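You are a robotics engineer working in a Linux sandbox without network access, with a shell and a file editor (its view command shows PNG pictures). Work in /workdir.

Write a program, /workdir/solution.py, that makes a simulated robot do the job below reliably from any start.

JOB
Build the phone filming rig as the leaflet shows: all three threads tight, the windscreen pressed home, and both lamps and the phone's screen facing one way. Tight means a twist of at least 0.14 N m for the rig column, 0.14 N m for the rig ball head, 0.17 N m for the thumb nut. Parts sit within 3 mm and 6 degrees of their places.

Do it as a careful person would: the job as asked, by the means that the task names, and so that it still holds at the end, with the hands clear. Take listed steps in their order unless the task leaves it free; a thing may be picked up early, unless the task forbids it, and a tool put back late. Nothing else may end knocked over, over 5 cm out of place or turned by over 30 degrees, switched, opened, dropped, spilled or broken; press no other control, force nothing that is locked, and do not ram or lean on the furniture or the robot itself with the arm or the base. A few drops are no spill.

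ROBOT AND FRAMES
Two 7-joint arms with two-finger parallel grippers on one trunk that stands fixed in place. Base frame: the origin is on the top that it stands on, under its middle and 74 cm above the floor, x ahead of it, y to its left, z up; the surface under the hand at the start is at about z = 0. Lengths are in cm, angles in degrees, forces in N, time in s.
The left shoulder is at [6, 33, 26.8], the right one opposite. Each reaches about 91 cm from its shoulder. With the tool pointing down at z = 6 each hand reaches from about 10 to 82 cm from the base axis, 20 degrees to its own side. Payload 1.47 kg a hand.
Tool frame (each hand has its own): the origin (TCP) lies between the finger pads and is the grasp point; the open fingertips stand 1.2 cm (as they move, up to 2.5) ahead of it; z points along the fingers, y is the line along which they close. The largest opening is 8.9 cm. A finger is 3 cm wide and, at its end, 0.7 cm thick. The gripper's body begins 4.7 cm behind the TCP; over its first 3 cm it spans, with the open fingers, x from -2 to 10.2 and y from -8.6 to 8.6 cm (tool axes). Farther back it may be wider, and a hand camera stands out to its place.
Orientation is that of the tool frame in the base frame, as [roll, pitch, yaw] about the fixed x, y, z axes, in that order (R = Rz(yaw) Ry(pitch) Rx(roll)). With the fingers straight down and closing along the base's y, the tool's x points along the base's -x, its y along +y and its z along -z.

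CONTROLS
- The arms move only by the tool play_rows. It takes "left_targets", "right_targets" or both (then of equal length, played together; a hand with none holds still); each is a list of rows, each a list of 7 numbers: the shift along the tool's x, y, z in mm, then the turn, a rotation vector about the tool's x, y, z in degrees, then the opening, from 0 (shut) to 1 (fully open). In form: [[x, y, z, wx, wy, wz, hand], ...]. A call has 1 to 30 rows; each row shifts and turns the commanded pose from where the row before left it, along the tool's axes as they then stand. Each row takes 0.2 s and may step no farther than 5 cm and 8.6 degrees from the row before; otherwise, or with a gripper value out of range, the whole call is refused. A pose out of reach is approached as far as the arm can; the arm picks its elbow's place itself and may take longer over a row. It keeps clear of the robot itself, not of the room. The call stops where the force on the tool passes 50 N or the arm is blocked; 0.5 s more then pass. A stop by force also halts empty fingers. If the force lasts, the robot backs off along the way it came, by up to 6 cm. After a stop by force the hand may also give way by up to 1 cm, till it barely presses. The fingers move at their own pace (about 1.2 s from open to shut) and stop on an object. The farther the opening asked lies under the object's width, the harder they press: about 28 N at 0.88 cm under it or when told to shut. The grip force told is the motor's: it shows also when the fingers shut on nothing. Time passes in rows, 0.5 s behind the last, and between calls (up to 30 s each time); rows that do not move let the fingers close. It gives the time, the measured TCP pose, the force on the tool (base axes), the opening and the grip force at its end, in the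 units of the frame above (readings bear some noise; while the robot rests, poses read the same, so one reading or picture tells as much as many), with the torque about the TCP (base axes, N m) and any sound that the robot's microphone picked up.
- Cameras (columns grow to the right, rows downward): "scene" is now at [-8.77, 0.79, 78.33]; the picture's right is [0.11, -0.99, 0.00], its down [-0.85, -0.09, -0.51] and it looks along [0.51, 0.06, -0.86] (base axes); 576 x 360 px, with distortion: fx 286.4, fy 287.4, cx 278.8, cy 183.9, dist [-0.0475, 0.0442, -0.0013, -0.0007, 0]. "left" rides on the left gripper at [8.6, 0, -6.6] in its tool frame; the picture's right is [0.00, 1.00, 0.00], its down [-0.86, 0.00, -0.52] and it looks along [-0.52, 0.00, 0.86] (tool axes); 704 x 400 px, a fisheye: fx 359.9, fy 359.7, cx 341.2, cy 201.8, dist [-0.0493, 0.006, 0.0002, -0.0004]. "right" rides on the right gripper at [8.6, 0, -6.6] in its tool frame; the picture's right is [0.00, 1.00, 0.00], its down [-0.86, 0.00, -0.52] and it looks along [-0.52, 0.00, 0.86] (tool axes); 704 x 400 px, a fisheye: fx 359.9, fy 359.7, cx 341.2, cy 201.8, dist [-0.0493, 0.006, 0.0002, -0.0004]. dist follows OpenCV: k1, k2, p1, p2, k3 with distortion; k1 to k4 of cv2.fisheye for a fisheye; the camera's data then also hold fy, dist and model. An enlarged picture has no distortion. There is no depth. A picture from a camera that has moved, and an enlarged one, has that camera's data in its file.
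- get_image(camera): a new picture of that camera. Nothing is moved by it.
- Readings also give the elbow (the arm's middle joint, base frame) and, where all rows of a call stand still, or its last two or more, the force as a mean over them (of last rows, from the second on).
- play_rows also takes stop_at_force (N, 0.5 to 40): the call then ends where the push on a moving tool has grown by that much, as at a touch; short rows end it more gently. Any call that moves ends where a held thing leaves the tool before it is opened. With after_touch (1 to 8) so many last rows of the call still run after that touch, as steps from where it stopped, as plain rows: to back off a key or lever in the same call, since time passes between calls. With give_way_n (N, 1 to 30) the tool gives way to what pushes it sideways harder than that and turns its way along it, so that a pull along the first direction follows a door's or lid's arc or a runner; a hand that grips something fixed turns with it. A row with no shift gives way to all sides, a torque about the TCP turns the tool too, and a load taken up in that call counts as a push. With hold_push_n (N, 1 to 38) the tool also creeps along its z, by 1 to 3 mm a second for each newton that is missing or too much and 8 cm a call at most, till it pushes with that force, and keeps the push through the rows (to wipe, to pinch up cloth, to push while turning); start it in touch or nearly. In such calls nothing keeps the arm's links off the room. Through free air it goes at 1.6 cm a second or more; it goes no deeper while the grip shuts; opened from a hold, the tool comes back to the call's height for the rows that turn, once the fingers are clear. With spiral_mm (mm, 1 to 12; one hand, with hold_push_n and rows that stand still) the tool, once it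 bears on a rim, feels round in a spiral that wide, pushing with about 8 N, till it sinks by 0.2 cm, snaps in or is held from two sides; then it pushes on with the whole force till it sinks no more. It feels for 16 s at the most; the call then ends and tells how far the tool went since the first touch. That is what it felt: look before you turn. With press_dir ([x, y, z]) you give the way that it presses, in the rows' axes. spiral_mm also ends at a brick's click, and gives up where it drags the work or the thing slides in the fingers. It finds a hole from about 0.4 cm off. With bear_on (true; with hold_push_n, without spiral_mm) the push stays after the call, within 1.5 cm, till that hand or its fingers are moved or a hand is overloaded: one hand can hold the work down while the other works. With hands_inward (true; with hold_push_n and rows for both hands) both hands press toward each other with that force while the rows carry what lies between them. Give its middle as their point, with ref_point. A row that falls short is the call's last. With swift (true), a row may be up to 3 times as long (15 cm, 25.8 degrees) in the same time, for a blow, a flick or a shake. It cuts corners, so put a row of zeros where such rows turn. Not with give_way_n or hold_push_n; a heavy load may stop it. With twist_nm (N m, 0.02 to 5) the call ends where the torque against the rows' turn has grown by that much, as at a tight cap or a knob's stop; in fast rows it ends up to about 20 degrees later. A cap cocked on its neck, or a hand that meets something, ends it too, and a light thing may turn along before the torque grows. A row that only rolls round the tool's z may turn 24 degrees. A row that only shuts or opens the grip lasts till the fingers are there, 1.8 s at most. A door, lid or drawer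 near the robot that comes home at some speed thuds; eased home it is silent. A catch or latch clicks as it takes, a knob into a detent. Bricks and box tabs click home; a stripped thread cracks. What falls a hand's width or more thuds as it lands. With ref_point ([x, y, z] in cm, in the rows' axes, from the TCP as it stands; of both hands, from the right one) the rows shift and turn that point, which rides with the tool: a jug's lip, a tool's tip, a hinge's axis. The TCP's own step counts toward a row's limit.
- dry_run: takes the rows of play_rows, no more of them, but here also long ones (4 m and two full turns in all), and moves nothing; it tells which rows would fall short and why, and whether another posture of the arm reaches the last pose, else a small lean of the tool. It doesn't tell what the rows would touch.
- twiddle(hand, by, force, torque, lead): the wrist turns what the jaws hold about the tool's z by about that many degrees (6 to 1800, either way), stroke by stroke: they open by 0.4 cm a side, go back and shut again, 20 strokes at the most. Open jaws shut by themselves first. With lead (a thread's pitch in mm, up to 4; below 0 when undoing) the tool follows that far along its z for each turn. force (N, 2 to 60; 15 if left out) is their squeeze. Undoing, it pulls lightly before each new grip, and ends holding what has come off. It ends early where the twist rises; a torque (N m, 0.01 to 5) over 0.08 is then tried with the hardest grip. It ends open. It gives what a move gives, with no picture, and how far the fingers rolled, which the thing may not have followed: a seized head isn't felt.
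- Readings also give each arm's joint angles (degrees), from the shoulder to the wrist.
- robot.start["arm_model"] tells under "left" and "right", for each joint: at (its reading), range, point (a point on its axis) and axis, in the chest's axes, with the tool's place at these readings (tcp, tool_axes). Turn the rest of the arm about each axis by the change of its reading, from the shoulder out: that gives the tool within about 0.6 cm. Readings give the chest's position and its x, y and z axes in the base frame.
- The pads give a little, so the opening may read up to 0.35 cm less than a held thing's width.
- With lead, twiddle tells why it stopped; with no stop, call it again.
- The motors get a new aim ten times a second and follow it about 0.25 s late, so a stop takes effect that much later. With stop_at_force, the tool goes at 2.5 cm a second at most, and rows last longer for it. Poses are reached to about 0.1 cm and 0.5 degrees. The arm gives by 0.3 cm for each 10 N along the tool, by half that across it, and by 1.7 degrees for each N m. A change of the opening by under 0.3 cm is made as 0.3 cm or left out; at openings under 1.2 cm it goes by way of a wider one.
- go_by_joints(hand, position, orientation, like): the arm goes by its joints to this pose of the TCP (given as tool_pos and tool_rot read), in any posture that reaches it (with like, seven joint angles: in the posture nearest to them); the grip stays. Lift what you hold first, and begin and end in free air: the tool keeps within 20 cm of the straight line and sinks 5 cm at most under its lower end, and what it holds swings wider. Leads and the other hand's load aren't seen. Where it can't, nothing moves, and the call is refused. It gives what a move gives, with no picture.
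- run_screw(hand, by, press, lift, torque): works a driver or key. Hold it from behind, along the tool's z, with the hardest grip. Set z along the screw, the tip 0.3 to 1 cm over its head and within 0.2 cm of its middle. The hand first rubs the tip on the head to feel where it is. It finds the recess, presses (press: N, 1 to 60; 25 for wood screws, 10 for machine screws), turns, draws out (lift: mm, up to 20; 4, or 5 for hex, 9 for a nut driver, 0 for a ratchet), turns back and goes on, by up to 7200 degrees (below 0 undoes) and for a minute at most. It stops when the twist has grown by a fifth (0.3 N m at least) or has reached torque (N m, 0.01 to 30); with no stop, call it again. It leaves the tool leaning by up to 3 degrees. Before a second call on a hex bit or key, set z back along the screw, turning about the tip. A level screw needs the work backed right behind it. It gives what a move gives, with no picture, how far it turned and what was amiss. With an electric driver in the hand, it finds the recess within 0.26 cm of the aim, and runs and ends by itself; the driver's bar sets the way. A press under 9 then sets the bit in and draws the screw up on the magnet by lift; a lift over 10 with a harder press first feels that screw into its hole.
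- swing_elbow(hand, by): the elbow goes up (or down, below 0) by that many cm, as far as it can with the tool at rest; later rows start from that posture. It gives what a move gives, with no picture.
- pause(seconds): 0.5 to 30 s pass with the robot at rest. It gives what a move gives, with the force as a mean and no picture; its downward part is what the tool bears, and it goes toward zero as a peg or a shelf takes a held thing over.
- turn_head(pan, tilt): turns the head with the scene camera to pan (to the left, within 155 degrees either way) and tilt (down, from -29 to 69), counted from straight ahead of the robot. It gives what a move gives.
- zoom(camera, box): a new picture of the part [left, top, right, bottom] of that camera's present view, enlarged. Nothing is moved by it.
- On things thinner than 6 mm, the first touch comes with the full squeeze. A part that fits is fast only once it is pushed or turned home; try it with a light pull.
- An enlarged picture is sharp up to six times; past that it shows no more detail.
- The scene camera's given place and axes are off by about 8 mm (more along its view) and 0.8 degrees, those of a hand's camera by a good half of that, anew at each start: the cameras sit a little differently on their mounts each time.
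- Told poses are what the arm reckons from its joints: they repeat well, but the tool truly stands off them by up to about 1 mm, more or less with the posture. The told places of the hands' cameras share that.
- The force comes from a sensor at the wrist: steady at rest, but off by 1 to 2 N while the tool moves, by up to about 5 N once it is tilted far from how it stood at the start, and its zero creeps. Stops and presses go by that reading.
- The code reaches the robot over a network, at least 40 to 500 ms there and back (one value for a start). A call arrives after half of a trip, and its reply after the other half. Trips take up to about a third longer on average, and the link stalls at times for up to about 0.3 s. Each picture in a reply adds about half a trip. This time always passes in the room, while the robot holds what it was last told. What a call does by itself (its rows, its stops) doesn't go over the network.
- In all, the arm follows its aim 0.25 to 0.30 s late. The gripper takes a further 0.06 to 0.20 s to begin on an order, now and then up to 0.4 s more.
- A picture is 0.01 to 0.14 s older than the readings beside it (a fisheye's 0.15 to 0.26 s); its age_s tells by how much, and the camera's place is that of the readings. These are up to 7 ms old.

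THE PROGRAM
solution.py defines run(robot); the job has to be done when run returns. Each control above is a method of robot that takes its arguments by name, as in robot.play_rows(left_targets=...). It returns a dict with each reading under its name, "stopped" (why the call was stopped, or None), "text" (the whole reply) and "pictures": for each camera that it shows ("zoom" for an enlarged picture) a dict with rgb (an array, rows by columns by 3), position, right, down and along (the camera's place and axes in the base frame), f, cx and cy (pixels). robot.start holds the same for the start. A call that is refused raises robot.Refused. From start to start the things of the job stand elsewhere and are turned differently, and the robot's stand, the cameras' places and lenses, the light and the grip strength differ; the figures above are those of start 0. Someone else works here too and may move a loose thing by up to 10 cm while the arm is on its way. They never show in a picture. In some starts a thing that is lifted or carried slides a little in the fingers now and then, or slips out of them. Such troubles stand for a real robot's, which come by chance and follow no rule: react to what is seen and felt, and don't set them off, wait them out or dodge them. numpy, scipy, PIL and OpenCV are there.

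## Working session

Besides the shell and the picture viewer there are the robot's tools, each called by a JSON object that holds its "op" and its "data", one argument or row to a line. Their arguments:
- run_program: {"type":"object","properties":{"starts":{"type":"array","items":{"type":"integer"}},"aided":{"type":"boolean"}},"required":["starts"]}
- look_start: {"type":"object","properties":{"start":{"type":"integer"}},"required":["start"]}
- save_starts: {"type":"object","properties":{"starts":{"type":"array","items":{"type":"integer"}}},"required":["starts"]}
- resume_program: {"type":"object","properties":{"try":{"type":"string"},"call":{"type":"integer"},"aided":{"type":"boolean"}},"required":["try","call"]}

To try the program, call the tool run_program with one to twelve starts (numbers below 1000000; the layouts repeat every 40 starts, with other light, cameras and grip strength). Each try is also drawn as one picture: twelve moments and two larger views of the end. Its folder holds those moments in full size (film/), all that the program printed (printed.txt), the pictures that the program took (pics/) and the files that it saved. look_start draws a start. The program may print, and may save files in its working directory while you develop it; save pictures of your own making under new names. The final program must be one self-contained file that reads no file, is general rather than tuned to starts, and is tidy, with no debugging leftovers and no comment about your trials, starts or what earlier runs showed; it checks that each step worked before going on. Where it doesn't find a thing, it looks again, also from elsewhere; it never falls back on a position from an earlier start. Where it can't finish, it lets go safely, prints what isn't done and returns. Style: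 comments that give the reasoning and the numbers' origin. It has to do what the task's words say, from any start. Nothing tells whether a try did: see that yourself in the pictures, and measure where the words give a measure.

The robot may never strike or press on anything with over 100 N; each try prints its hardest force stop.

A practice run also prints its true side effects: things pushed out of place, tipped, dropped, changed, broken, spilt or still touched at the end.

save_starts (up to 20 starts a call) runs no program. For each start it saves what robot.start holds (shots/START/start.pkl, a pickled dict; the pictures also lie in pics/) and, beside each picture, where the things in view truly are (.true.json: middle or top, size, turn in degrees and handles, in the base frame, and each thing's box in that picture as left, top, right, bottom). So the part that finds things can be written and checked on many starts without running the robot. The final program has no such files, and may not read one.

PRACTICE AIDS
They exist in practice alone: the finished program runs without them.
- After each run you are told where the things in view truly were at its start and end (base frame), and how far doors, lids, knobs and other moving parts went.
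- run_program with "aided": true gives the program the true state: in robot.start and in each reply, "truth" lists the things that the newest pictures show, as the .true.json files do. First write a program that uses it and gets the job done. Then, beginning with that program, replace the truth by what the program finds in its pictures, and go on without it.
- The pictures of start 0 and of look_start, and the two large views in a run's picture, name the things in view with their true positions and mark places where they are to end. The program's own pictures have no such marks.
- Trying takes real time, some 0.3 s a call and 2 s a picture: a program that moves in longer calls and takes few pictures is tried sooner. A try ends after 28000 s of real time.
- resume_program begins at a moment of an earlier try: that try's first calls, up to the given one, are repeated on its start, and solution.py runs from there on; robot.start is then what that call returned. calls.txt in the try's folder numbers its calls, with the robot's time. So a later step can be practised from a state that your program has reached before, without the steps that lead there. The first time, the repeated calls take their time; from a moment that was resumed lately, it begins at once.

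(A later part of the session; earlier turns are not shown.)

```bash
cd /workdir && cat src/00_head.py src/10_shape.py src/15_parts.py src/20_fit.py
```

```text
"""Builds the phone filming rig of the leaflet.

Every part has a small solid model.  The hand cameras are calibrated on the rig's base, the parts are
found by matching the models' outlines, and each part is measured again just before it is gripped,
in the fingers above its place, and once it has been let go.  Lengths are in cm, angles in degrees.
"""
import collections
import contextlib
import functools
import itertools
import math

import cv2
import numpy as np
from scipy.optimize import least_squares
from scipy.spatial import ConvexHull
from scipy.spatial.transform import Rotation

UP = np.array([0.0, 0.0, 1.0])


# ---------------------------------------------------------------- poses, as 4 x 4 matrices

def pose(p=(0, 0, 0), R=None):
    T = np.eye(4)
    T[:3, 3] = p
    if R is not None:
        T[:3, :3] = R
    return T


def shift(x=0.0, y=0.0, z=0.0):
    return pose((x, y, z))


def turn(axis, degrees):
    """A turn about 'x', 'y', 'z' or a vector."""
    a = np.eye(3)["xyz".index(axis)] if isinstance(axis, str) else unit(axis)
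    return pose(R=Rotation.from_rotvec(a * degrees, degrees=True).as_matrix())


def inv(T):
    return pose(-T[:3, :3].T @ T[:3, 3], T[:3, :3].T)


def apply(T, points):
    return np.asarray(points, float) @ T[:3, :3].T + T[:3, 3]


def unit(v):
    v = np.asarray(v, float)
    return v / np.maximum(np.linalg.norm(v, axis=-1, keepdims=True), 1e-12)


def twist_pose(v):
    """The pose for a shift and a rotation vector (radians)."""
    return pose(v[:3], Rotation.from_rotvec(v[3:]).as_matrix())


def pose_twist(T):
    return np.concatenate([T[:3, 3], Rotation.from_matrix(T[:3, :3]).as_rotvec()])


def apart(A, B):
    """Distance and angle between two poses."""
    v = pose_twist(inv(A) @ B)
    return np.linalg.norm(v[:3]), math.degrees(np.linalg.norm(v[3:]))


def lean(T):
    """Angle between a pose's z axis and the vertical."""
    return math.degrees(math.acos(np.clip(T[2, 2], -1, 1)))


def heading(v):
    return math.degrees(math.atan2(v[1], v[0]))


def wrap(degrees, period=360.0):
    return (degrees + period / 2) % period - period / 2


def upright(T):
    """The pose turned the shortest way, about its origin, till its z axis is vertical."""
    axis = np.cross(T[:3, 2], UP)
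    if np.linalg.norm(axis) < 1e-9:
        axis = T[:3, 0]
    return pose(T[:3, 3], turn(axis, lean(T))[:3, :3] @ T[:3, :3])


def on_table(T):
    """The pose on the table that has this one's place and heading."""
    return shift(*T[:2, 3]) @ turn("z", heading(T[:3, 0]))


# Fingers down and closing along y, with the hand's camera on the +x side.
DOWN = turn("x", 180)


# ---------------------------------------------------------------- solid models

def box(x, y, z, bevel=0.0):
    """Corners of a box.  Each extent is (low, high) or a half width; edges may be bevelled."""
    lo, hi = np.array([e if np.ndim(e) else (-e, e) for e in (x, y, z)], float).T
    signs = np.array(list(itertools.product((-1, 1), repeat=3)))
    inner = (lo + hi) / 2 + signs * ((hi - lo) / 2 - bevel)
    if not bevel:
        return inner
    ways = unit([w for w in itertools.product((0, 1), repeat=3) if 0 < sum(w) < 3])
    return np.concatenate([inner + signs * w * bevel for w in ways])


def lathe(*profile, sides=32):
    """Corners of a body of revolution about z, from (z, radius) pairs."""
    a = np.arange(sides) * 2 * np.pi / sides
    grow = 2 / (1 + np.cos(np.pi / sides))  # the polygon then has the circle's mean radius
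    return np.concatenate([np.c_[r * grow * np.cos(a), r * grow * np.sin(a), np.full(sides, z)]
                           for z, r in profile])


class Shape:
    """A union of convex pieces, each given as (colour, corners) and right to within `accuracy`.

    An `unseen` piece is only an obstacle.
    """

    def __init__(self, *pieces, unseen=None, accuracy=0.03):
        self.accuracy = accuracy
        self.colours = [colour for colour, _ in pieces]
        self.corners = [np.asarray(c, float) for _, c in pieces]
        self.all_corners = np.concatenate(self.corners)
        self.planes, self.balls, self.triangles, volumes = [], [], [], []
        ends, faces, owner = [], [], []
        for k, c in enumerate(self.corners):
            hull = ConvexHull(c)
            self.planes.append(np.unique(hull.equations.round(5), axis=0))
            middle = (c.min(0) + c.max(0)) / 2
            self.balls.append((middle, np.linalg.norm(c - middle, axis=1).max()))
            self.triangles.append(c[hull.simplices])
            volumes.append(hull.volume)
            for v in range(3):
                other = hull.neighbors[:, v]
                bent = (hull.equations[:, :3] * hull.equations[other, :3]).sum(1) < 0.99999
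                keep = bent & (np.arange(len(other)) < other)
                ends.append(c[np.delete(hull.simplices, v, 1)[keep]])
                faces.append(np.stack([hull.equations[keep], hull.equations[other[keep]]], 1))
                owner.append(np.full(keep.sum(), k))
        self.ends, self.faces, self.owner = map(np.concatenate, (ends, faces, owner))
        if unseen is not None:
            self.triangles.append(unseen[ConvexHull(unseen).simplices])
        self.sharp = (self.faces[:, 0, :3] * self.faces[:, 1, :3]).sum(1) < 0.5
        self.middle = (self.all_corners.min(0) + self.all_corners.max(0)) / 2
        self.centroid = np.average([middle for middle, _ in self.balls], 0, volumes)
        self.radius = np.linalg.norm(self.all_corners - self.middle, axis=1).max()
        self._cloud = None

    def cloud(self):
        """Points on the surface, close enough together that no finger fits between them."""
        if self._cloud is None:
            gap = 0.5 if self.radius < 20 else 1.5
            points = []
            for a, b, c in np.concatenate(self.triangles):
                n = int(max(np.linalg.norm(b - a), np.linalg.norm(c - a)) / gap) + 1
                i, j = np.nonzero(np.add.outer(np.arange(n + 1), np.arange(n + 1)) <= n)
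                points.append(a + np.outer(i / n, b - a) + np.outer(j / n, c - a))
            points = np.concatenate([self.all_corners] + points)
            self._cloud = points[np.unique((points / gap).round(), axis=0, return_index=True)[1]]
        return self._cloud

    def contour(self, eye, gap, creases):
        """Points, directions and pieces of the edges that an eye would see on each piece alone."""
        front = self.faces[..., :3] @ eye + self.faces[..., 3] > 0
        rim = front[:, 0] != front[:, 1]
        use = rim | (front.all(1) & self.sharp & creases)
        a, b = self.ends[use, 0], self.ends[use, 1]
        seen = np.linalg.norm(np.cross(b - a, unit(a - eye)), axis=1)
        total = np.concatenate([[0], np.cumsum(seen)])
        at = np.arange(gap / 2, total[-1], gap)
        k = np.searchsorted(total, at) - 1
        points = a[k] + (b - a)[k] * ((at - total[k]) / seen[k])[:, None]
        return points, unit(b - a)[k], self.owner[use][k], rim[use][k]

    def cast(self, eye, rays):
        """How far each ray runs to the shape (inf for a miss), and which piece it meets."""
        depth, piece = np.full(len(rays), np.inf), np.full(len(rays), -1)
        for k, (planes, (middle, radius)) in enumerate(zip(self.planes, self.balls)):
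            to = middle - eye
            near = np.nonzero(to @ to - np.maximum(rays @ to, 0) ** 2 < radius ** 2)[0]
            if not len(near):
                continue
            slope = rays[near] @ planes[:, :3].T
            slope[abs(slope) < 1e-12] = 1e-12
            t = -(planes[:, :3] @ eye + planes[:, 3]) / slope
            enter = np.where(slope < 0, t, -np.inf).max(1)
            leave = np.where(slope < 0, np.inf, t).min(1)
            hit = (enter < leave) & (enter > 0) & (enter < depth[near] - 1e-4)
            depth[near[hit]], piece[near[hit]] = enter[hit], k
        return depth, piece


# ---------------------------------------------------------------- the parts
#
# All sizes were measured on close pictures of the parts.  A part's z axis points up on the finished
# rig and starts at its underside; the lamps, the cradle and the phone face -y.

def both_sides(corners):
    return ("black", corners), ("black", corners * [-1, 1, 1])


def stud(low, high, radius):
    return "steel", lathe((low, radius), (high - 0.1, radius), (high, radius - 0.1), sides=16)


FOOT = ("black", box(1.3, 1.3, (0, 1.7), 0.05))  # its square socket takes a peg
PEGS = (-14.5, -6.4, 6.4, 14.5)
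BALL_HEAD = (("black", lathe((0, 1.66), (0.08, 1.75), (3.1, 1.75), (3.63, 1.33))),
             ("steel", lathe((3.5, 1.18), (3.9, 1.18), (4.3, 1.04), (4.62, 0.77), (4.83, 0.42), sides=24)),
             ("steel", lathe((4.83, 0.42), (5.35, 0.42), sides=16)),
             ("black", lathe((5.35, 1.9), (5.45, 1.98), (6.05, 1.98), (6.15, 1.9))), stud(6.15, 7.9, 0.28))
SHAPES = {
    "base": Shape(("black", lathe((0, 6.9), (0.1, 7.0), (1.27, 7.0), (1.6, 6.65), sides=96)),
                  ("black", lathe((1.6, 1.5), (2.0, 1.5))), stud(2.0, 2.7, 0.39)),
    "column": Shape(("black", lathe((0, 1.2), (0.05, 1.24), (0.9, 1.24))),
                    ("steel", lathe((0.9, 1.2), (6.0, 1.2))), stud(6.0, 6.7, 0.39)),
    # The ball head's side knob may point anywhere, so it is kept clear of but not matched.
    "ball head": Shape(*BALL_HEAD, unseen=lathe((1.4, 2.95), (2.8, 2.95))),
    "bar": Shape(("steel", box(16.2, 1.4, (0, 1.2), 0.05)),
                 *[("brass", np.concatenate([box(0.5, 0.5, (1.2, 2.22)), box(0.35, 0.35, (1.2, 2.4))]) + [x, 0, 0])
                   for x in PEGS]),
    # The nut's eight lobes stand about 0.6 mm in and out of this mean radius.
    "nut": Shape(("brass", lathe((0, 0.68), (0.06, 0.75), (0.75, 0.75))),
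                 ("blue", lathe((0.75, 0.7), (0.88, 1.17), (1.97, 1.17), (2.1, 0.85))), accuracy=0.06),
    "lamp": Shape(FOOT, ("black", box(2.9, (-1.0, 1.2), (1.7, 6.7), 0.12)),
                  *both_sides(box((2.6, 2.9), (-1.6, -1.0), (2.0, 6.7), 0.04)),
                  *both_sides(box((2.2, 2.6), (-1.6, -1.4), (2.0, 6.6))),
                  ("black", box(2.9, (-1.6, -1.0), (1.7, 2.0), 0.04)),
                  ("panel", box(2.4, (-1.02, -0.98), (2.3, 6.25)))),
    "cradle": Shape(FOOT, ("black", box(4.05, (-0.68, 0.9), (1.7, 2.2), 0.08)),
                    ("black", box(4.05, (0.48, 0.9), (2.2, 7.0), 0.1)),
                    *both_sides(box((3.66, 4.05), (-0.68, 0.48), (2.2, 6.2), 0.04)),
                    *both_sides(box((3.15, 3.66), (-0.68, -0.48), (2.2, 6.05)))),
    "microphone": Shape(FOOT, ("black", lathe((1.7, 0.95), (5.2, 0.95))),
                        ("steel", lathe((5.2, 0.95), (7.3, 0.95), (7.6, 0.72)))),
    "windscreen": Shape(("red", lathe((0, 1.7), (3.15, 1.7), (3.83, 1.58), (4.39, 1.18), (4.7, 0.47)))),
    "phone": Shape(("teal", np.concatenate([
        apply(shift(x, 0, z) @ turn("x", 90), lathe((-0.43, 0.7), (-0.31, 0.8), (0.31, 0.8), (0.43, 0.7), sides=16))
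        for x in (-2.8, 2.8) for z in (0.8, 14.0)])),
        ("screen", box(3.2, (-0.44, -0.42), (0.4, 14.4))), ("screen", box((0.85, 3.05), (0.42, 0.44), (11.8, 14.2)))),
    **{colour + " filter": Shape((colour, np.concatenate([box(2.55, 0.15, (0.12, 4.7)), box(2.43, 0.07, (0, 4.7))])),
                                 (colour, box(1.1, 0.15, (4.7, 6.4)))) for colour in ("white", "orange")},
}

# Where the wooden rack holds its things.
RACK = {"white filter": shift(0, -4.5, 1.6), "orange filter": shift(0, -0.5, 1.6), "phone": shift(0, 4.0, 0.6)}
EMPTY_RACK = Shape(("wood", box(4.8, 6.0, (0, 2.6))))
# The leaflet is a card that leans on a prop, and a partition stands behind it.
LEAFLET = Shape(("paper", np.array([[x, y, z] for x in (-21, 21) for y, z in ((-9.65, 0), (9.65, 0), (3.7, 26.5))])),
                accuracy=0.3)
PARTITION = Shape(("paper", box(80, (0, 0.2), (0, 36))))


# ---------------------------------------------------------------- measuring a pose in a picture

class Body:
    """A shape at a pose."""

    def __init__(self, shape, T):
        self.shape, self.T = shape, T

    def middle(self):
        return apply(self.T, self.shape.middle)

    def cloud(self):
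        return apply(self.T, self.shape.cloud())

    def yaw_for(self, cm):
        """The turn about the vertical that moves the body's rim by so many cm."""
        return math.degrees(cm / np.linalg.norm((self.cloud() - self.middle())[:, :2], axis=1).max())

    def reversed(self):
        """Its pose when turned end for end on the table."""
        return pose(self.middle()) @ turn("z", 180) @ pose(-self.middle()) @ self.T

    def flipped(self, axis):
        """Its pose after half a turn about one of its own axes."""
        return self.T @ pose(self.shape.middle) @ turn(axis, 180) @ pose(-self.shape.middle)


def joined(bodies):
    """Several bodies as one, at the first one's pose."""
    T = bodies[0].T
    return Body(Shape(*[(colour, apply(inv(T) @ b.T, c)) for b in bodies
                        for colour, c in zip(b.shape.colours, b.shape.corners)]), T)


def move_along(bodies, change):
    for body in bodies:
        body.T = change @ body.T


class View:
    """An enlarged picture, which has no distortion.  `mount` corrects the camera's told pose."""

    def __init__(self, picture, mount, gripper=None):
        axes = np.column_stack([picture[k] for k in ("right", "down", "along")])
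        self.told = pose(picture["position"], Rotation.from_matrix(axes).as_matrix())
        self.T = self.told @ mount
        self.f, self.centre = picture["f"], np.array([picture["cx"], picture["cy"]])
        self.smooth = cv2.GaussianBlur(picture["rgb"].astype(np.float32), (0, 0), 0.8)
        self.size = np.array(self.smooth.shape[1::-1])
        self.gripper = gripper

    @property
    def eye(self):
        return self.T[:3, 3]

    def project(self, points):
        c = (points - self.eye) @ self.T[:3, :3]
        return c[..., :2] / np.maximum(c[..., 2:], 1e-3) * self.f + self.centre

    def rays(self, uv):
        c = (uv - self.centre) / self.f
        return unit(np.concatenate([c, np.ones(c.shape[:-1] + (1,))], -1)) @ self.T[:3, :3].T

    def at_height(self, uv, z):
        rays = self.rays(np.asarray(uv, float))
        return self.eye + rays * (z - self.eye[2]) / np.minimum(rays[..., 2:], -1e-3)

    def inside(self, uv, margin=0):
        return ((uv >= margin) & (uv < self.size - 1 - margin)).all(-1)

    def scale(self, point):
        """Pixels to the cm at a point."""
        return self.f / max((point - self.eye) @ self.T[:3, 2], 1.0)

    def cast(self, uv, bodies):
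        """For each pixel: the distance to the nearest body, its index (-1 for none) and its piece."""
        rays = self.rays(uv)
        depth, which, piece = np.full(len(uv), np.inf), np.full(len(uv), -1), np.full(len(uv), -1)
        for i, body in enumerate(bodies):
            to = body.middle() - self.eye
            if not (to @ to - np.maximum(rays @ to, 0) ** 2 < body.shape.radius ** 2).any():
                continue
            d, k = body.shape.cast(apply(inv(body.T), self.eye), rays @ body.T[:3, :3])
            nearer = d < depth - 1e-4
            depth[nearer], which[nearer], piece[nearer] = d[nearer], i, k[nearer]
        return depth, which, piece


class Edges:
    """A body's visible edges in a view, and how strongly the picture shows an edge across each."""

    STEP = 0.5  # pixels between two samples across an edge

    def __init__(self, view, body, others, reach):
        self.view, shape = view, body.shape
        scale = view.scale(body.middle())
        gap = max(5.0 / scale, 0.08)
        points, along, owner, rim = shape.contour(apply(inv(body.T), view.eye), gap, True)
        world = apply(body.T, points)
        uv = view.project(world)
        keep = view.inside(uv, 4)
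        points, along, owner, rim, world, uv = (a[keep] for a in (points, along, owner, rim, world, uv))
        tangent = unit(view.project(apply(body.T, points + 0.01 * along)) - uv)
        normal = tangent[:, ::-1] * [1, -1]

        # A ray on either side of an edge tells whether it is hidden, and what it stands out against.
        scene = [body] + list(others) + ([view.gripper] if view.gripper else [])
        depth, which, piece = (a.reshape(2, -1) for a in
                               view.cast(np.concatenate([uv - normal, uv + normal]), scene))
        own = (which == 0) & (piece == owner)
        outer, n = np.where(own[1] & ~own[0], 0, 1), np.arange(len(uv))
        normal = normal * (2 * outer - 1)[:, None]
        behind = depth[outer, n] - np.linalg.norm(world - view.eye, axis=1)
        colour = np.array([shape.colours[k] for k in owner], dtype=object)
        against = np.array([scene[i].shape.colours[k] if i >= 0 else "table"
                            for i, k in zip(which[outer, n], piece[outer, n])], dtype=object)
        alike = colour == against
        keep = (np.where(rim, own[0] != own[1], own.all(0)) & (behind > -0.15) & (against != "gripper")
                & ~(rim & alike & (behind < 0.3)) & (colour != "screen"))
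        self.points, self.uv, self.normal = points[keep], uv[keep], normal[keep]
        self.colour, self.owner = colour[keep], owner[keep]
        # Edges between faces of one colour show only by their shading, if at all.
        self.sure = ~alike[keep]
        self.weight = np.where(self.sure, 1.0, 0.3)

        half = int(max(reach * scale, 3) / self.STEP) + 4
        self.offsets = np.arange(-half, half + 1) * self.STEP
        self.tolerance = max(1.2, shape.accuracy * scale)  # pixels
        self.strength = np.zeros((len(self.uv), len(self.offsets)), np.float32)
        if len(self.uv):
            self._read(tangent[keep], against[keep])

    def _read(self, tangent, against):
        across = self.uv[:, None] + self.offsets[:, None] * self.normal[:, None]
        profile = sum(cv2.remap(self.view.smooth, (across + s * tangent[:, None]).astype(np.float32), None,
                                cv2.INTER_LINEAR, borderMode=cv2.BORDER_REPLICATE) for s in (-2, 0, 2)) / 3
        step = np.zeros_like(profile)
        step[:, 2:-2] = profile[:, 4:] - profile[:, :-4]
        self.slope = np.linalg.norm(step, axis=2)
        level = profile.mean(2)
        contrast = self.slope / (level + 25)  # relative, so that it holds in any light
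        # Black plastic is darker than whatever else there is.
        dark = (self.colour == "black").astype(float) - (against == "black")
        contrast *= np.where(dark[:, None] * step.sum(2) < 0, 0.25, 1.0)
        peak = np.zeros(contrast.shape, bool)
        peak[:, 1:-1] = (self.slope[:, 1:-1] >= self.slope[:, :-2]) & (self.slope[:, 1:-1] > self.slope[:, 2:])
        # Grain and soft shadows stay under a contrast of 0.05; from 0.25 on an edge is plain.
        self.strength = (peak * np.clip((contrast - 0.05) / 0.2, 0, 1) ** 0.5).astype(np.float32)

    def misfit(self, T):
        """How far the edges move across themselves when the body takes this pose."""
        return ((self.view.project(apply(T, self.points)) - self.uv) * self.normal).sum(1)

    def nearest(self, at, width):
        """Place and strength of the picture's edge that best explains each offset."""
        gain = self.strength * np.exp(-0.5 * ((self.offsets - at[:, None]) / width) ** 2)
        k = gain.argmax(1).clip(1, len(self.offsets) - 2)
        n = np.arange(len(k))
        if not len(k):
            return at, at
        a, b, c = (self.slope[n, k + d] for d in (-1, 0, 1))
        top = np.clip(0.5 * (a - c) / np.minimum(a - 2 * b + c, -1e-6), -1, 1)
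        return self.offsets[k] + top * self.STEP, self.strength[n, k]


def jacobian(function, n):
    return np.stack([(function(1e-4 * e) - function(-1e-4 * e)) / 2e-4 for e in np.eye(n)], 1)


class Fit:
    """The pose of a body that puts its edges on those in some views.

    It may leave its present pose by about `sigma`: three shifts (cm) and three turns (degrees) in
    the axes of `frame`.  `quality` is the share of the outline that the pictures then confirm, and
    `newest` that share for the last picture alone.
    """

    def __init__(self, views, body, others, frame, sigma):
        self.start, self.frame = body.T, frame
        self.sigma = np.concatenate([sigma[:3], np.radians(sigma[3:])])
        moved, x = Body(body.shape, body.T), np.zeros(6)
        size = np.linalg.norm(body.middle() - frame[:3, 3]) + body.shape.radius
        reach = min(2.2 * math.hypot(self.sigma[:3].max(), self.sigma[3:].max() * size), 2.0)
        for stage, r in enumerate((reach, max(reach / 4, 0.12), 0.08)):
            self.edges = [Edges(v, moved, others, r) for v in views]
            self.count = sum(e.sure.sum() for e in self.edges)
            if self.count < 12:
                self.T, self.quality, self.newest, self.spread = body.T, 0.0, 0.0, self.sigma
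                return
            base = x
            J = np.concatenate([jacobian(lambda d: e.misfit(self._pose(base + d)), 6) for e in self.edges])
            if stage < 2:
                x = base + self._search(J, base, 1.0 if stage == 0 else 0.3)
            x = self._polish(J, base, x)
            moved.T = self._pose(x)
        self.T, self.moved = moved.T, x * self.sigma

    def _pose(self, x):
        return self.frame @ twist_pose(x * self.sigma) @ inv(self.frame) @ self.start

    def _split(self, values):
        return zip(self.edges, np.split(values, np.cumsum([len(e.uv) for e in self.edges])[:-1], axis=-1))

    def _search(self, J, base, spread):
        """Cross-entropy search, first on blurred edges, so that a wrong edge nearby is no trap."""
        rng = np.random.default_rng(0)
        mean, cov = np.zeros(6), np.eye(6) * spread ** 2
        for _ in range(6):
            tries = rng.multivariate_normal(mean, cov, 500)
            tries[0], tries[1] = mean, 0
            score = -0.003 * ((base + tries) ** 2).sum(1) * self.count
            for e, at in self._split(tries @ J.T):
                if not len(e.uv):
                    continue
                width = max(0.3 * at.std(0).mean(), e.tolerance) / e.STEP
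                blurred = e.strength.copy()
                for d in range(1, min(int(2 * width) + 1, blurred.shape[1])):
                    fade = math.exp(-0.5 * (d / width) ** 2)
                    np.maximum(blurred[:, d:], fade * e.strength[:, :-d], out=blurred[:, d:])
                    np.maximum(blurred[:, :-d], fade * e.strength[:, d:], out=blurred[:, :-d])
                blurred[:, [0, -1]] = 0
                k = ((at - e.offsets[0]) / e.STEP).round().astype(int).clip(0, blurred.shape[1] - 1)
                score += blurred[np.arange(len(e.uv)), k] @ e.weight
            best = tries[np.argsort(-score)[:30]]
            mean, cov = best.mean(0), 1.3 * np.cov(best.T) + 1e-8 * np.eye(6)
        return best[0]

    def _polish(self, J, base, x):
        """Gauss-Newton steps toward the nearest edges."""
        for width in (3, 2, 1.5, 1, 1):
            miss, weight, good = [], [], []
            for e, at in self._split(J @ (x - base)):
                place, strength = e.nearest(at, width * e.tolerance)
                r = (place - at) / e.tolerance
                miss.append(place - at)
                # Neighbouring samples share their errors: each counts as if 1.5 tolerances off.
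                weight.append(e.weight * strength / (1 + (r / width) ** 2) ** 2 / (1.5 * e.tolerance) ** 2)
                good.append((np.minimum(2 * strength, 1) * (abs(r) < 1.5))[e.sure])
            miss, weight = np.concatenate(miss), np.concatenate(weight)
            H = J.T @ (J * weight[:, None]) + np.eye(6)
            x = x + np.linalg.solve(H, J.T @ (weight * miss) - x)
        self.quality = float(np.concatenate(good).mean())
        self.newest = float(good[-1].mean()) if len(good[-1]) >= 12 else self.quality
        self.spread = np.sqrt(np.diag(np.linalg.inv(H))) * self.sigma
        return x
```

```bash
cd /workdir && cat src/30_arm.py
```

```text
# ---------------------------------------------------------------- the arms

FULL_WIDTH = 8.9
ROW_UNITS = np.repeat([10, 180 / np.pi], 3)  # rows are in mm and degrees
PARKED = np.radians([-50, -40, 0, 110, 0, 70, 0])
CAMERA = pose((8.65, 0, -6.62), turn("y", -31.15)[:3, :3] @ turn("z", 90)[:3, :3])  # in the tool's frame
# The post that carries the head, as balls (x, y, z, radius): foot, bracket and pole.
POST = np.array([[0, 0, 3, 6], [0, 0, 10, 7]] + [[-1, 0, z, 3.5] for z in range(18, 84, 6)], float)
ARM_TO_ARM = 5.5  # the robot refuses to bring one arm nearer than this to the other


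class Trouble(Exception):
    """A step did not work out.  It may be tried again, after a look round the point `where`."""

    def __init__(self, what, where=None):
        super().__init__(what)
        self.where = where


class NoWay(Trouble):
    """The arm can't get to a pose."""


def fingertip(width):
    """How far the fingertips stand ahead of the TCP: they swing on links 5.47 cm long."""
    return math.sqrt(5.47 ** 2 - (3.5 - (FULL_WIDTH - width) / 2) ** 2) - 3.0


def gripper_boxes(width):
    """The gripper as boxes (low and high corner) in the tool's frame.  The first four are the fingers."""
    tip, y = fingertip(width), width / 2
    finger = [[(-1.6, y, tip - 4), (1.6, y + 0.7, tip)], [(-1.6, y, tip - 4.2), (1.6, y + 1.35, tip - 0.9)],
              [(-1.4, y, tip - 6), (1.4, y + 2.2, tip - 3.8)], [(-0.7, y, -8.6), (0.7, 0.4 * width + 5.2, -3.2)]]
    sides = [b for lo, hi in finger for b in ([lo, hi], [(lo[0], -hi[1], lo[2]), (hi[0], -lo[1], hi[2])])]
    body = [[(-2.7, -5.1, -9), (2.9, 5.1, -4.6)], [(-3.8, -5.3, -18), (3.8, 5.3, -9)],
            [(-5.7, -2, -12), (-3, 2, -8.2)], [(7.2, -1.4, -10), (11, 1.4, -6.4)], [(3, -0.6, -13), (8, 0.6, -8.5)]]
    return np.array(sides + body, float)


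def gripper_body(T, width):
    """The fingers, a little enlarged, for what they hide in a picture."""
    grown = gripper_boxes(width)[:9] + [[-0.08] * 3, [0.08] * 3]
    return Body(Shape(*[("gripper", box(*b.T)) for b in grown]), T)


def box_distance(points, boxes):
    """Signed distances, points by boxes."""
    d = np.maximum(boxes[:, 0] - points[:, None], points[:, None] - boxes[:, 1])
    return np.linalg.norm(np.maximum(d, 0), axis=2) + np.minimum(d.max(2), 0)


def box_floor(T, boxes):
    """The height of each box's lowest corner."""
    return T[2, 3] + np.minimum(boxes[:, 0] * T[2, :3], boxes[:, 1] * T[2, :3]).sum(1)


class Arm:
    """One arm's kinematics, from the model that the robot tells.  Joint angles are in radians here."""

    def __init__(self, start, side):
        model, chest = start["arm_model"][side], pose(start["chest position"], np.array(start["chest axes"]).T)
        self.zero, (self.low, self.high) = np.radians(model["at"]), np.radians(model["range"]).T
        self.points, self.axes = apply(chest, model["point"]), unit(model["axis"]) @ chest[:3, :3].T
        self.tool = chest @ pose(model["tcp"], Rotation.from_matrix(np.array(model["tool_axes"]).T).as_matrix())
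        self.cross = np.array([np.cross(np.eye(3), a) for a in self.axes])
        self.shoulder = self.points[0]
        # The room round the arm's foot that the robot keeps the hands out of, and its plugs, as balls (x, y, z, radius).
        self.foot = (np.array([[1.5, 0, 0, 7], [1.5, 0, 5.2, 7], [1.5, 0, 10.5, 5.7], [0, 0, 16, 6], [-6.5, 0, 4.5, 5]])
                     + [*self.shoulder[:2], 0, 0])
        self.roll_sense = np.sign(self.axes[6] @ self.tool[:3, 2])  # the last joint's, about the tool's z

    def forward(self, q):
        """For rows of joint angles: the tool's poses, and a point on and the direction of each axis."""
        R, t = np.tile(np.eye(3), (len(q), 1, 1)), np.zeros((len(q), 3))
        points, axes = np.empty((2, len(q), 7, 3))
        for j, K in enumerate(self.cross):
            points[:, j], axes[:, j] = R @ self.points[j] + t, R @ self.axes[j]
            d = (q[:, j] - self.zero[j])[:, None, None]
            R = R @ (np.eye(3) + np.sin(d) * K + (1 - np.cos(d)) * (K @ K))
            t = points[:, j] - R @ self.points[j]
        T = np.tile(np.eye(4), (len(q), 1, 1))
        T[:, :3, :3], T[:, :3, 3] = R, t
        return T @ self.tool, points, axes

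    def descend(self, goals, q, steps=30):
        """Damped least squares from these postures, with the elbow drawn upward; also which arrived."""
        low, high = self.low + 0.08, self.high - 0.08
        low[3] = 0.5  # not quite stretched
        for i in range(steps):
            T, points, axes = self.forward(q)
            error = np.hstack([(goals[:, :3, 3] - T[:, :3, 3]) / 30,
                               Rotation.from_matrix(goals[:, :3, :3] @ T[:, :3, :3].transpose(0, 2, 1)).as_rotvec()])
            J = np.concatenate([np.cross(axes, T[:, None, :3, 3] - points) / 30, axes], 2).transpose(0, 2, 1)
            pull = -q * [0, 0, 0.3, 0, 0.03, 0, 0] * (i < steps - 6)
            solved = np.linalg.solve(J @ J.transpose(0, 2, 1) + 1e-3 * np.eye(6), error[..., None] - J @ pull[..., None])
            d = (J.transpose(0, 2, 1) @ solved)[..., 0] + pull
            q = np.clip(q + d * np.minimum(1, 0.5 / abs(d).max(1, keepdims=True).clip(1e-9)), low, high)
        return q, np.linalg.norm(error, axis=1) < 2e-3

    def strain(self, q):
        """Grows as a posture nears a joint's limit, a stretched arm, a hanging elbow or a wrist that is bent back."""
        room = np.minimum(q - self.low, self.high - q)
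        return ((np.maximum(0.6 - room, 0) ** 2).sum(-1) * 6 + 3 * np.maximum(0.9 - q[..., 3], 0) ** 2
                + abs(q[..., 2]) + 0.15 * abs(q[..., 4]) + np.maximum(0.25 - q[..., 5], 0) + 0.05 * abs(q[..., 6]))

    def solve(self, goals, near=None):
        """The best posture for each pose, and its strain (inf where the pose is out of reach)."""
        goals = np.array(goals)
        wrists = [(0, 70)] if (goals[:, 2, 2] < -0.9).all() else [(0, 70), (80, 60), (-80, 60), (0, -10)]
        seeds = np.radians([[0, -10, 0, 100, a, b, c] for a, b in wrists for c in (-120, 0, 120)])
        q = np.tile(seeds, (len(goals), 1, 1))
        to_wrist = goals[:, :3, 3] - 22 * goals[:, :3, 2] - self.shoulder
        q[..., 0] = (np.arctan2(to_wrist[:, 1], to_wrist[:, 0]) * self.axes[0, 2])[:, None]
        q, arrived = self.descend(np.repeat(goals, len(seeds), 0), q.reshape(-1, 7))
        cost = np.where(arrived, self.strain(q), np.inf)
        if near is not None:
            cost = cost + 0.1 * abs(q - near).max(1)
        best = cost.reshape(len(goals), -1).argmin(1) + len(seeds) * np.arange(len(goals))
        return q[best], cost[best]

    def balls(self, q):
        """The arm as balls (x, y, z, radius): 1 for the shoulder, 4 upper arm, 5 forearm, 3 wrist."""
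        T, points, axes = (a[0] for a in self.forward(q[None]))
        shoulder, elbow, wrist = points[1], points[3], points[5]
        flange = T[:3, 3] - 19 * T[:3, 2]
        bend = wrist + axes[4] * ((elbow - wrist) @ axes[4])  # the forearm is cranked at the elbow
        return np.array([[*shoulder, 8]] + [[*(shoulder + (elbow - shoulder) * s), 7.5] for s in (0.25, 0.5, 0.75, 1)]
                        + [[*(bend + (wrist - bend) * s), r] for s, r in ((0, 7), (0.25, 6), (0.5, 5.5), (0.75, 6), (1, 6.5))]
                        + [[*flange, 4.5], [*(flange - 6 * T[:3, 2]), 5], [*((flange + wrist) / 2), 5]])


def ball_gap(a, b):
    return (np.linalg.norm(a[:, None, :3] - b[:, :3], axis=2) - a[:, None, 3] - b[:, 3]).min()


def ball_box_gap(balls, T, boxes):
    return (box_distance(apply(inv(T), balls[:, :3]), boxes).min(1) - balls[:, 3]).min()


class Room:
    """What an arm has to keep clear of: points on the things, balls for the rest of the robot, and a floor."""

    def __init__(self, arm, bodies, balls, floor):
        self.clouds = [(b.middle(), b.shape.radius, b.cloud()) for b in bodies]
        self.arm, self.balls, self.floor = arm, balls, floor

    def near(self, centre, radius):
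        found = [c for m, r, c in self.clouds if np.linalg.norm(m - centre) < r + radius]
        points = np.concatenate(found) if found else np.empty((0, 3))
        return points[((points - centre) ** 2).sum(1) < radius ** 2]

    def box_gap(self, T, boxes, limit=5.0):
        """Least distance from boxes in the frame T to the things and the robot, up to a limit."""
        lo, hi = boxes[:, 0].min(0), boxes[:, 1].max(0)
        back = inv(T)
        points = apply(back, self.near(apply(T, (lo + hi) / 2), np.linalg.norm(hi - lo) / 2 + limit))
        points = points[((points > lo - limit) & (points < hi + limit)).all(1)]
        gap = ball_box_gap(np.concatenate([self.balls, self.arm.foot]), T, boxes)
        return min(limit, gap, box_distance(points, boxes).min() if len(points) else limit)

    def hand_gap(self, T, width):
        """The gripper's clearance.  Only the fingers may come close to the table."""
        boxes = gripper_boxes(width)
        return min(self.box_gap(T, boxes), box_floor(T, boxes[4:]).min())

    def load_gap(self, body):
        return self.box_gap(body.T, np.array([[c.min(0), c.max(0)] for c in body.shape.corners]))

    def arm_gap(self, q, T, width):
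        """The arm's clearance from the things, the table, the rest of the robot and itself."""
        balls = self.arm.balls(q)
        gap = min(ball_gap(balls[1:], self.balls), ball_gap(balls[8:], np.concatenate([self.arm.foot, balls[:2]])) + 1,
                  ball_box_gap(balls[:5], T, gripper_boxes(width)), (balls[:, 2] - balls[:, 3]).min())
        for *centre, radius in balls[1:]:
            points = self.near(np.array(centre), radius + 5)
            if len(points):
                gap = min(gap, np.linalg.norm(points - centre, axis=1).min() - radius)
        return gap


class Router:
    """Finds a hand's way from one posture to another, as legs that are straight in joint space."""

    SWEEP = np.array([70, 70, 50, 60, 35, 35, 18])  # how many cm the hand moves at most for a radian of each joint

    def __init__(self, hand):
        self.hand, self.arm, self.room = hand, hand.arm, hand.room()
        self.refused = []  # the legs that the robot would not go
        self.end_gaps, self.checked = {}, {}

    def leg_is_free(self, a, b, margin):
        """Whether a leg keeps a margin, or as much of it as the route's ends allow."""
        if any(np.allclose(leg, (a, b), atol=0.02) for leg in self.refused):
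            return False
        key = frozenset((a.tobytes(), b.tobytes())), margin
        if key not in self.checked:
            n = int(abs(b - a) @ self.SWEEP / min(margin + 1, 4)) + 2
            first, last = (self.end_gaps.get(q.tobytes(), np.inf) - 0.3 for q in (a, b))
            self.checked[key] = all(self.hand.gap_at(self.room, a + (b - a) * i / n)
                                    >= min(margin, first + 0.3 * i, last + 0.3 * (n - i))
                                    for i in np.random.default_rng(0).permutation(n + 1))
        return self.checked[key]

    def is_free(self, route, margin=0.7):
        return all(self.leg_is_free(a, b, margin) for a, b in itertools.pairwise(route))

    def ways_out(self, q):
        """Ways from a posture into the open: upward or back along the tool, and on to a tucked one."""
        T = self.arm.forward(q[None])[0][0]
        aside = [shift(z=z - T[2, 3]) @ T for z in (24, 31, 38, 46) if z > T[2, 3] + 3] + [T @ shift(z=-8)]
        found, arrived = self.arm.descend(np.array(aside), np.tile(q, (len(aside), 1)))
        tucked = np.array([q[0], -0.7, 0, 1.7, 0, 0.85, q[6]])  # tool down, close in and about 50 cm up
        return [[q], [q, tucked]] + [[q, via] + more for via in found[arrived] for more in ([], [tucked])]

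    def find(self, start, goal):
        self.end_gaps = {q.tobytes(): self.hand.gap_at(self.room, q) for q in (start, goal)}
        ways = self.ways_out(start), self.ways_out(goal)
        routes = sorted((out + back[::-1] for out, back in itertools.product(*ways)),
                        key=lambda r: sum(0.8 + abs(b - a).max() for a, b in itertools.pairwise(r)))
        for margin, route in itertools.product((3.0, 1.5, 0.7), routes):
            if self.is_free(route, margin):
                return route
        route = self.grow([[way for way in side if self.is_free(way)] for side in ways])
        for i in range(len(route) - 2, 0, -1):  # cuts the corners that it can
            if self.is_free([route[i - 1], route[i + 1]], 1.5):
                del route[i]
        return route

    def grow(self, ways):
        """For tight places: adds random steps to the ways from both ends till two of them can be joined."""
        rng = np.random.default_rng(len(self.refused))
        for i in range(1500):
            mine, theirs = ways[i % 2], ways[1 - i % 2]
            way = mine[rng.integers(len(mine))]
            T = self.arm.forward(way[-1][None])[0][0]
            aim = shift(*rng.normal([3, 0, 3], 6)) @ T @ twist_pose(rng.normal(0, [0, 0, 0, 0.2, 0.2, 0.6]))
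            (q,), _ = self.arm.descend(aim[None], way[-1][None], 6)
            if self.hand.gap_at(self.room, q) > 0.7 and self.is_free([way[-1], q]):
                mine.append(way + [q])
                nearest = min(theirs, key=lambda w: abs(w[-1] - q) @ self.SWEEP)
                route = (mine[-1] + nearest[::-1])[::-1 if i % 2 else 1]
                if self.is_free(route):
                    return route
        raise NoWay("there is no free way for the arm")


class Hand:
    """One arm with its gripper and camera."""

    def __init__(self, job, side):
        self.job, self.side, self.arm = job, side, Arm(job.robot.start, side)
        self.opening = 1.0
        self.held = None  # the part in the fingers
        self.hold = None  # its pose in the tool's frame
        self.grip = self.origin = None  # how and where it was taken
        self.depth_error = None  # what the camera gets wrong about its distance
        self.table_colour = None
        self.mount = np.eye(4)  # how the camera truly sits against its told pose
        self.lens = job.robot.start["pictures"][side]
        # The tool's pose is followed row by row and renewed with each picture, since a picture's
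        # told pose is steadier than the readings.  `bias` is what the readings differ from it by.
        self.bias = np.zeros(3)
        self.T = self.told()

    def reading(self, name):
        return self.job.readings[f"{self.side}_{name}"]

    def told(self):
        return pose(self.bias + self.reading("tool_pos"),
                    Rotation.from_euler("xyz", self.reading("tool_rot"), degrees=True).as_matrix())

    @property
    def q(self):
        return np.radians(self.reading("joint angles"))

    @property
    def width(self):
        return self.reading("width")

    @property
    def force(self):
        return np.array(self.reading("ft_force"))

    def room(self, without=(), planning=False):
        """All that this hand has to avoid.  A plan counts on the other arm being parked by then."""
        other = self.job.other(self)
        q = PARKED if planning else other.q
        T = other.arm.forward(q[None])[0][0]
        hand = [[*apply(T, p), r] for p, r in (((0, 0, -2), 7), ((0, 0, -9), 11))]
        bodies = [b for b in self.job.bodies() if b is not self.held and b not in without]
        balls = np.concatenate([other.arm.balls(q), hand]) + [0, 0, 0, ARM_TO_ARM]
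        return Room(self.arm, bodies, np.concatenate([POST, other.arm.foot, balls]), self.job.floor)

    def outline(self):
        """The arm and its gripper, for what they hide from the head."""
        pieces = ([apply(self.T, box(*b.T)) for b in gripper_boxes(self.width)]
                  + [box(r, r, r, 0.9 * r) + centre for *centre, r in self.arm.balls(self.q)[2:]])
        return Body(Shape(*[("gripper", piece) for piece in pieces]), np.eye(4))

    def command(self, name, expected=None, **arguments):
        """Calls a control that moves the tool, and keeps track of the tool and its load."""
        reply = self.job.call(name, **arguments)
        self.T = self.told()
        if expected is not None and not reply["stopped"]:
            distance, angle = apart(self.T, expected)
            if distance < 0.25 and angle < 0.6:
                self.T = expected
        part = self.held
        if part:
            part.T = self.T @ self.hold
            if reply["stopped"]:
                self.rest(1.5 if "left the tool" in reply["stopped"] else 0.5)  # empty fingers need 1.2 s to shut
            if not part.lost and not self.grip.holds(self.width):
                part.lost = True
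                if self.width < 0.15:  # else it still hangs in them, in some other way
                    self.held = None
                raise Trouble(f"the {part.name} slipped", part.middle())
        return reply

    # -- straight moves

    def play(self, rows, **options):
        """Plays rows, thirty to a call, and gives the last reply."""
        for i in range(0, len(rows), 30):
            chunk, expected = np.array(rows[i:i + 30], float), self.T
            for row in chunk:
                expected = expected @ twist_pose(row / ROW_UNITS)
            options[self.side + "_targets"] = [row + [self.opening] for row in chunk.tolist()]
            reply = self.command("play_rows", None if "hold_push_n" in options else expected, **options)
            if reply["stopped"]:
                break
        return reply

    def rows_to(self, goal, step):
        """Rows of at most `step` cm along a straight line, with a gentle beginning and end."""
        distance, angle = apart(self.T, goal)
        n = max(1, math.ceil(max(distance / step, angle / 7.0)))
        shares = np.ones(n) if n < 3 or step < 1 else np.concatenate([[0.35, 0.7], np.ones(n - 2), [0.65, 0.3]])
        whole = pose_twist(inv(self.T) @ goal)
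        poses = [twist_pose(whole * s) for s in np.concatenate([[0], np.cumsum(shares) / shares.sum()])]
        return [pose_twist(inv(a) @ b) * ROW_UNITS for a, b in zip(poses, poses[1:])]

    def slide(self, goal, step=2.0, **options):
        """Moves straight to a pose; whether it went all the way."""
        return not self.play(self.rows_to(goal, step), **options)["stopped"]

    def go(self, goal, step=2.0):
        if not self.slide(goal, step):
            raise Trouble("the arm was stopped on its way")

    def approach(self, goal, step, force):
        """Feels its way straight to a pose, if the robot says that it can; whether nothing was in the way."""
        row = [*pose_twist(inv(self.T) @ goal) * ROW_UNITS, self.opening]
        if "fall short" in self.job.call("dry_run", **{self.side + "_targets": [row]})["text"]:
            raise NoWay("the arm can't go straight on")
        return self.slide(goal, step, stop_at_force=force)

    def set_width(self, width):
        self.opening = float(np.clip(width / FULL_WIDTH, 0, 1))
        self.play(np.zeros((1, 6)))

    def rest(self, seconds=0.5):
        """Waits, and gives the mean force."""
        self.job.call("pause", seconds=seconds)
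        return self.force

    # -- long moves

    def gap_at(self, room, q, T=None):
        T = self.arm.forward(q[None])[0][0] if T is None else T
        width = max(self.width, self.opening * FULL_WIDTH)
        gaps = [room.hand_gap(T, width), room.arm_gap(q, T, width), T[2, 3] - 3 - room.floor]
        if self.held:
            load = Body(self.held.shape, T @ self.hold)
            gaps += [room.load_gap(load), apply(load.T, load.shape.all_corners)[:, 2].min()]
        return min(gaps)

    def travel(self, goal, like=None):
        """Goes to a pose by the joints, around whatever is in the way, if possible in a posture like the one given."""
        (q,), (arrived,) = ([None], [False]) if like is None else self.arm.descend(goal[None], like[None], 12)
        if not arrived:
            (q,), (strain,) = self.arm.solve([goal], self.q)
            if not np.isfinite(strain):
                raise NoWay("a pose is out of reach")
        router = Router(self)
        if self.gap_at(router.room, q) < 0.3:
            raise NoWay("a pose is too close to something")
        for _ in range(4):
            route = router.find(self.q, q)
            for a, b in itertools.pairwise(route):
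                if not self._leg(a, b, goal if b is route[-1] else None):
                    router.refused += [(a, b), (self.q, b)]
                    break
            else:
                return
        raise NoWay("the robot refuses every way")

    def go_to_first(self, poses):
        """Travels to the first of these poses that can be reached with room to spare; whether there was one."""
        room = self.room()
        for T, q, strain in zip(poses, *self.arm.solve(poses, self.q)):
            if strain < 4 and self.gap_at(room, q) > 1.5:
                try:
                    self.travel(T, q)
                    return True
                except NoWay:
                    pass
        return False

    def _leg(self, a, b, goal=None):
        """One straight way in joint space, in pieces short enough that the robot takes no other; whether it went.

        Where the wrist is nearly straight, the robot refuses long pieces of a way that it goes in short ones.
        """
        length = abs((b - a) / [1.2, 1.2, 1.2, 1.4, 1.4, 1.4, 7]).max()
        if length < 1:
            T = self.arm.forward(b[None])[0][0] if goal is None else goal
            try:
                reply = self.command("go_by_joints", hand=self.side, position=(T[:3, 3] - self.bias).tolist(),
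                                     orientation=Rotation.from_matrix(T[:3, :3]).as_euler("xyz", degrees=True).tolist(),
                                     like=np.degrees(b).tolist())
            except self.job.robot.Refused:
                if length < 0.1:
                    return False
            else:
                if reply["stopped"]:
                    raise Trouble("the arm was stopped on its way")
                return True
        return self._leg(a, (a + b) / 2) and self._leg((a + b) / 2, b, goal)

    @property
    def parked(self):
        return abs(self.q - PARKED)[:6].max() < 0.2

    def park(self):
        """Draws the arm in, high and turned to its own side, out of the other's way."""
        if not self.parked:
            q = np.append(PARKED[:6], np.clip(self.q[6], -1.5, 1.5))
            self.travel(self.arm.forward(q[None])[0][0], q)

    def claim_room(self):
        """Has the other arm parked.  If this one is in its way, it makes way first."""
        try:
            self.job.other(self).park()
        except NoWay:
            self.park()
            self.job.other(self).park()

    # -- pictures

    def look(self, points, margin=1.0):
        """An enlarged picture that takes in these points and `margin` cm around them."""
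        c = apply(inv(self.T @ CAMERA @ self.mount), np.atleast_2d(points))
        angle = np.arctan2(np.hypot(c[:, 0], c[:, 1]), c[:, 2])
        bent = angle * (1 + self.lens["dist"][0] * angle ** 2)  # the fisheye's leading term
        uv = unit(c[:, :2]) * bent[:, None] * self.lens["f"] + [self.lens["cx"], self.lens["cy"]]
        pad = margin * self.lens["f"] / np.linalg.norm(c, axis=1).min()
        return self.zoom((uv.min(0) + uv.max(0)) / 2, (uv.max(0) - uv.min(0)).max() / 2 + pad)

    def zoom(self, centre, half):
        """The enlarged picture is always a square, also where the box has to be cut to fit the view."""
        size = np.array(self.lens["rgb"].shape[1::-1], float)
        half = float(np.clip(half, size[0] / 12, 0.38 * size[0]))
        centre = np.clip(centre, [half, 20], size - [half, 20])
        reach = np.array([half, min(half, centre[1], size[1] - centre[1])])
        self.rest()  # the picture is up to a quarter of a second old
        picture = self.job.call("zoom", camera=self.side, box=np.concatenate([centre - reach, centre + reach]).tolist())
        view = View(picture["pictures"]["zoom"], self.mount)
        self.T = view.told @ inv(CAMERA)
        self.bias += 0.3 * (self.T - self.told())[:3, 3]
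        if self.held:
            self.held.T = self.T @ self.hold
        view.gripper = gripper_body(self.T, self.width)
        return view

    def look_down(self, eyes):
        """A wide picture straight down from the first of these places that the camera can reach, or None.

        Comes with the robot's balls, which hide some of the table in it.
        """
        self.claim_room()
        poses = [pose(eye) @ turn("z", heading(eye - self.arm.shoulder) + swing - 90) @ DOWN @ inv(CAMERA)
                 for eye in np.array(eyes, float) for swing in (0, 60, -60)]
        if not self.go_to_first(poses):
            return None
        view = self.zoom([self.lens["cx"], self.lens["cy"]], 250)
        return view, np.concatenate([POST] + [b for hand in self.job.hands for b in (hand.arm.foot, hand.arm.balls(hand.q)[:10])])
```

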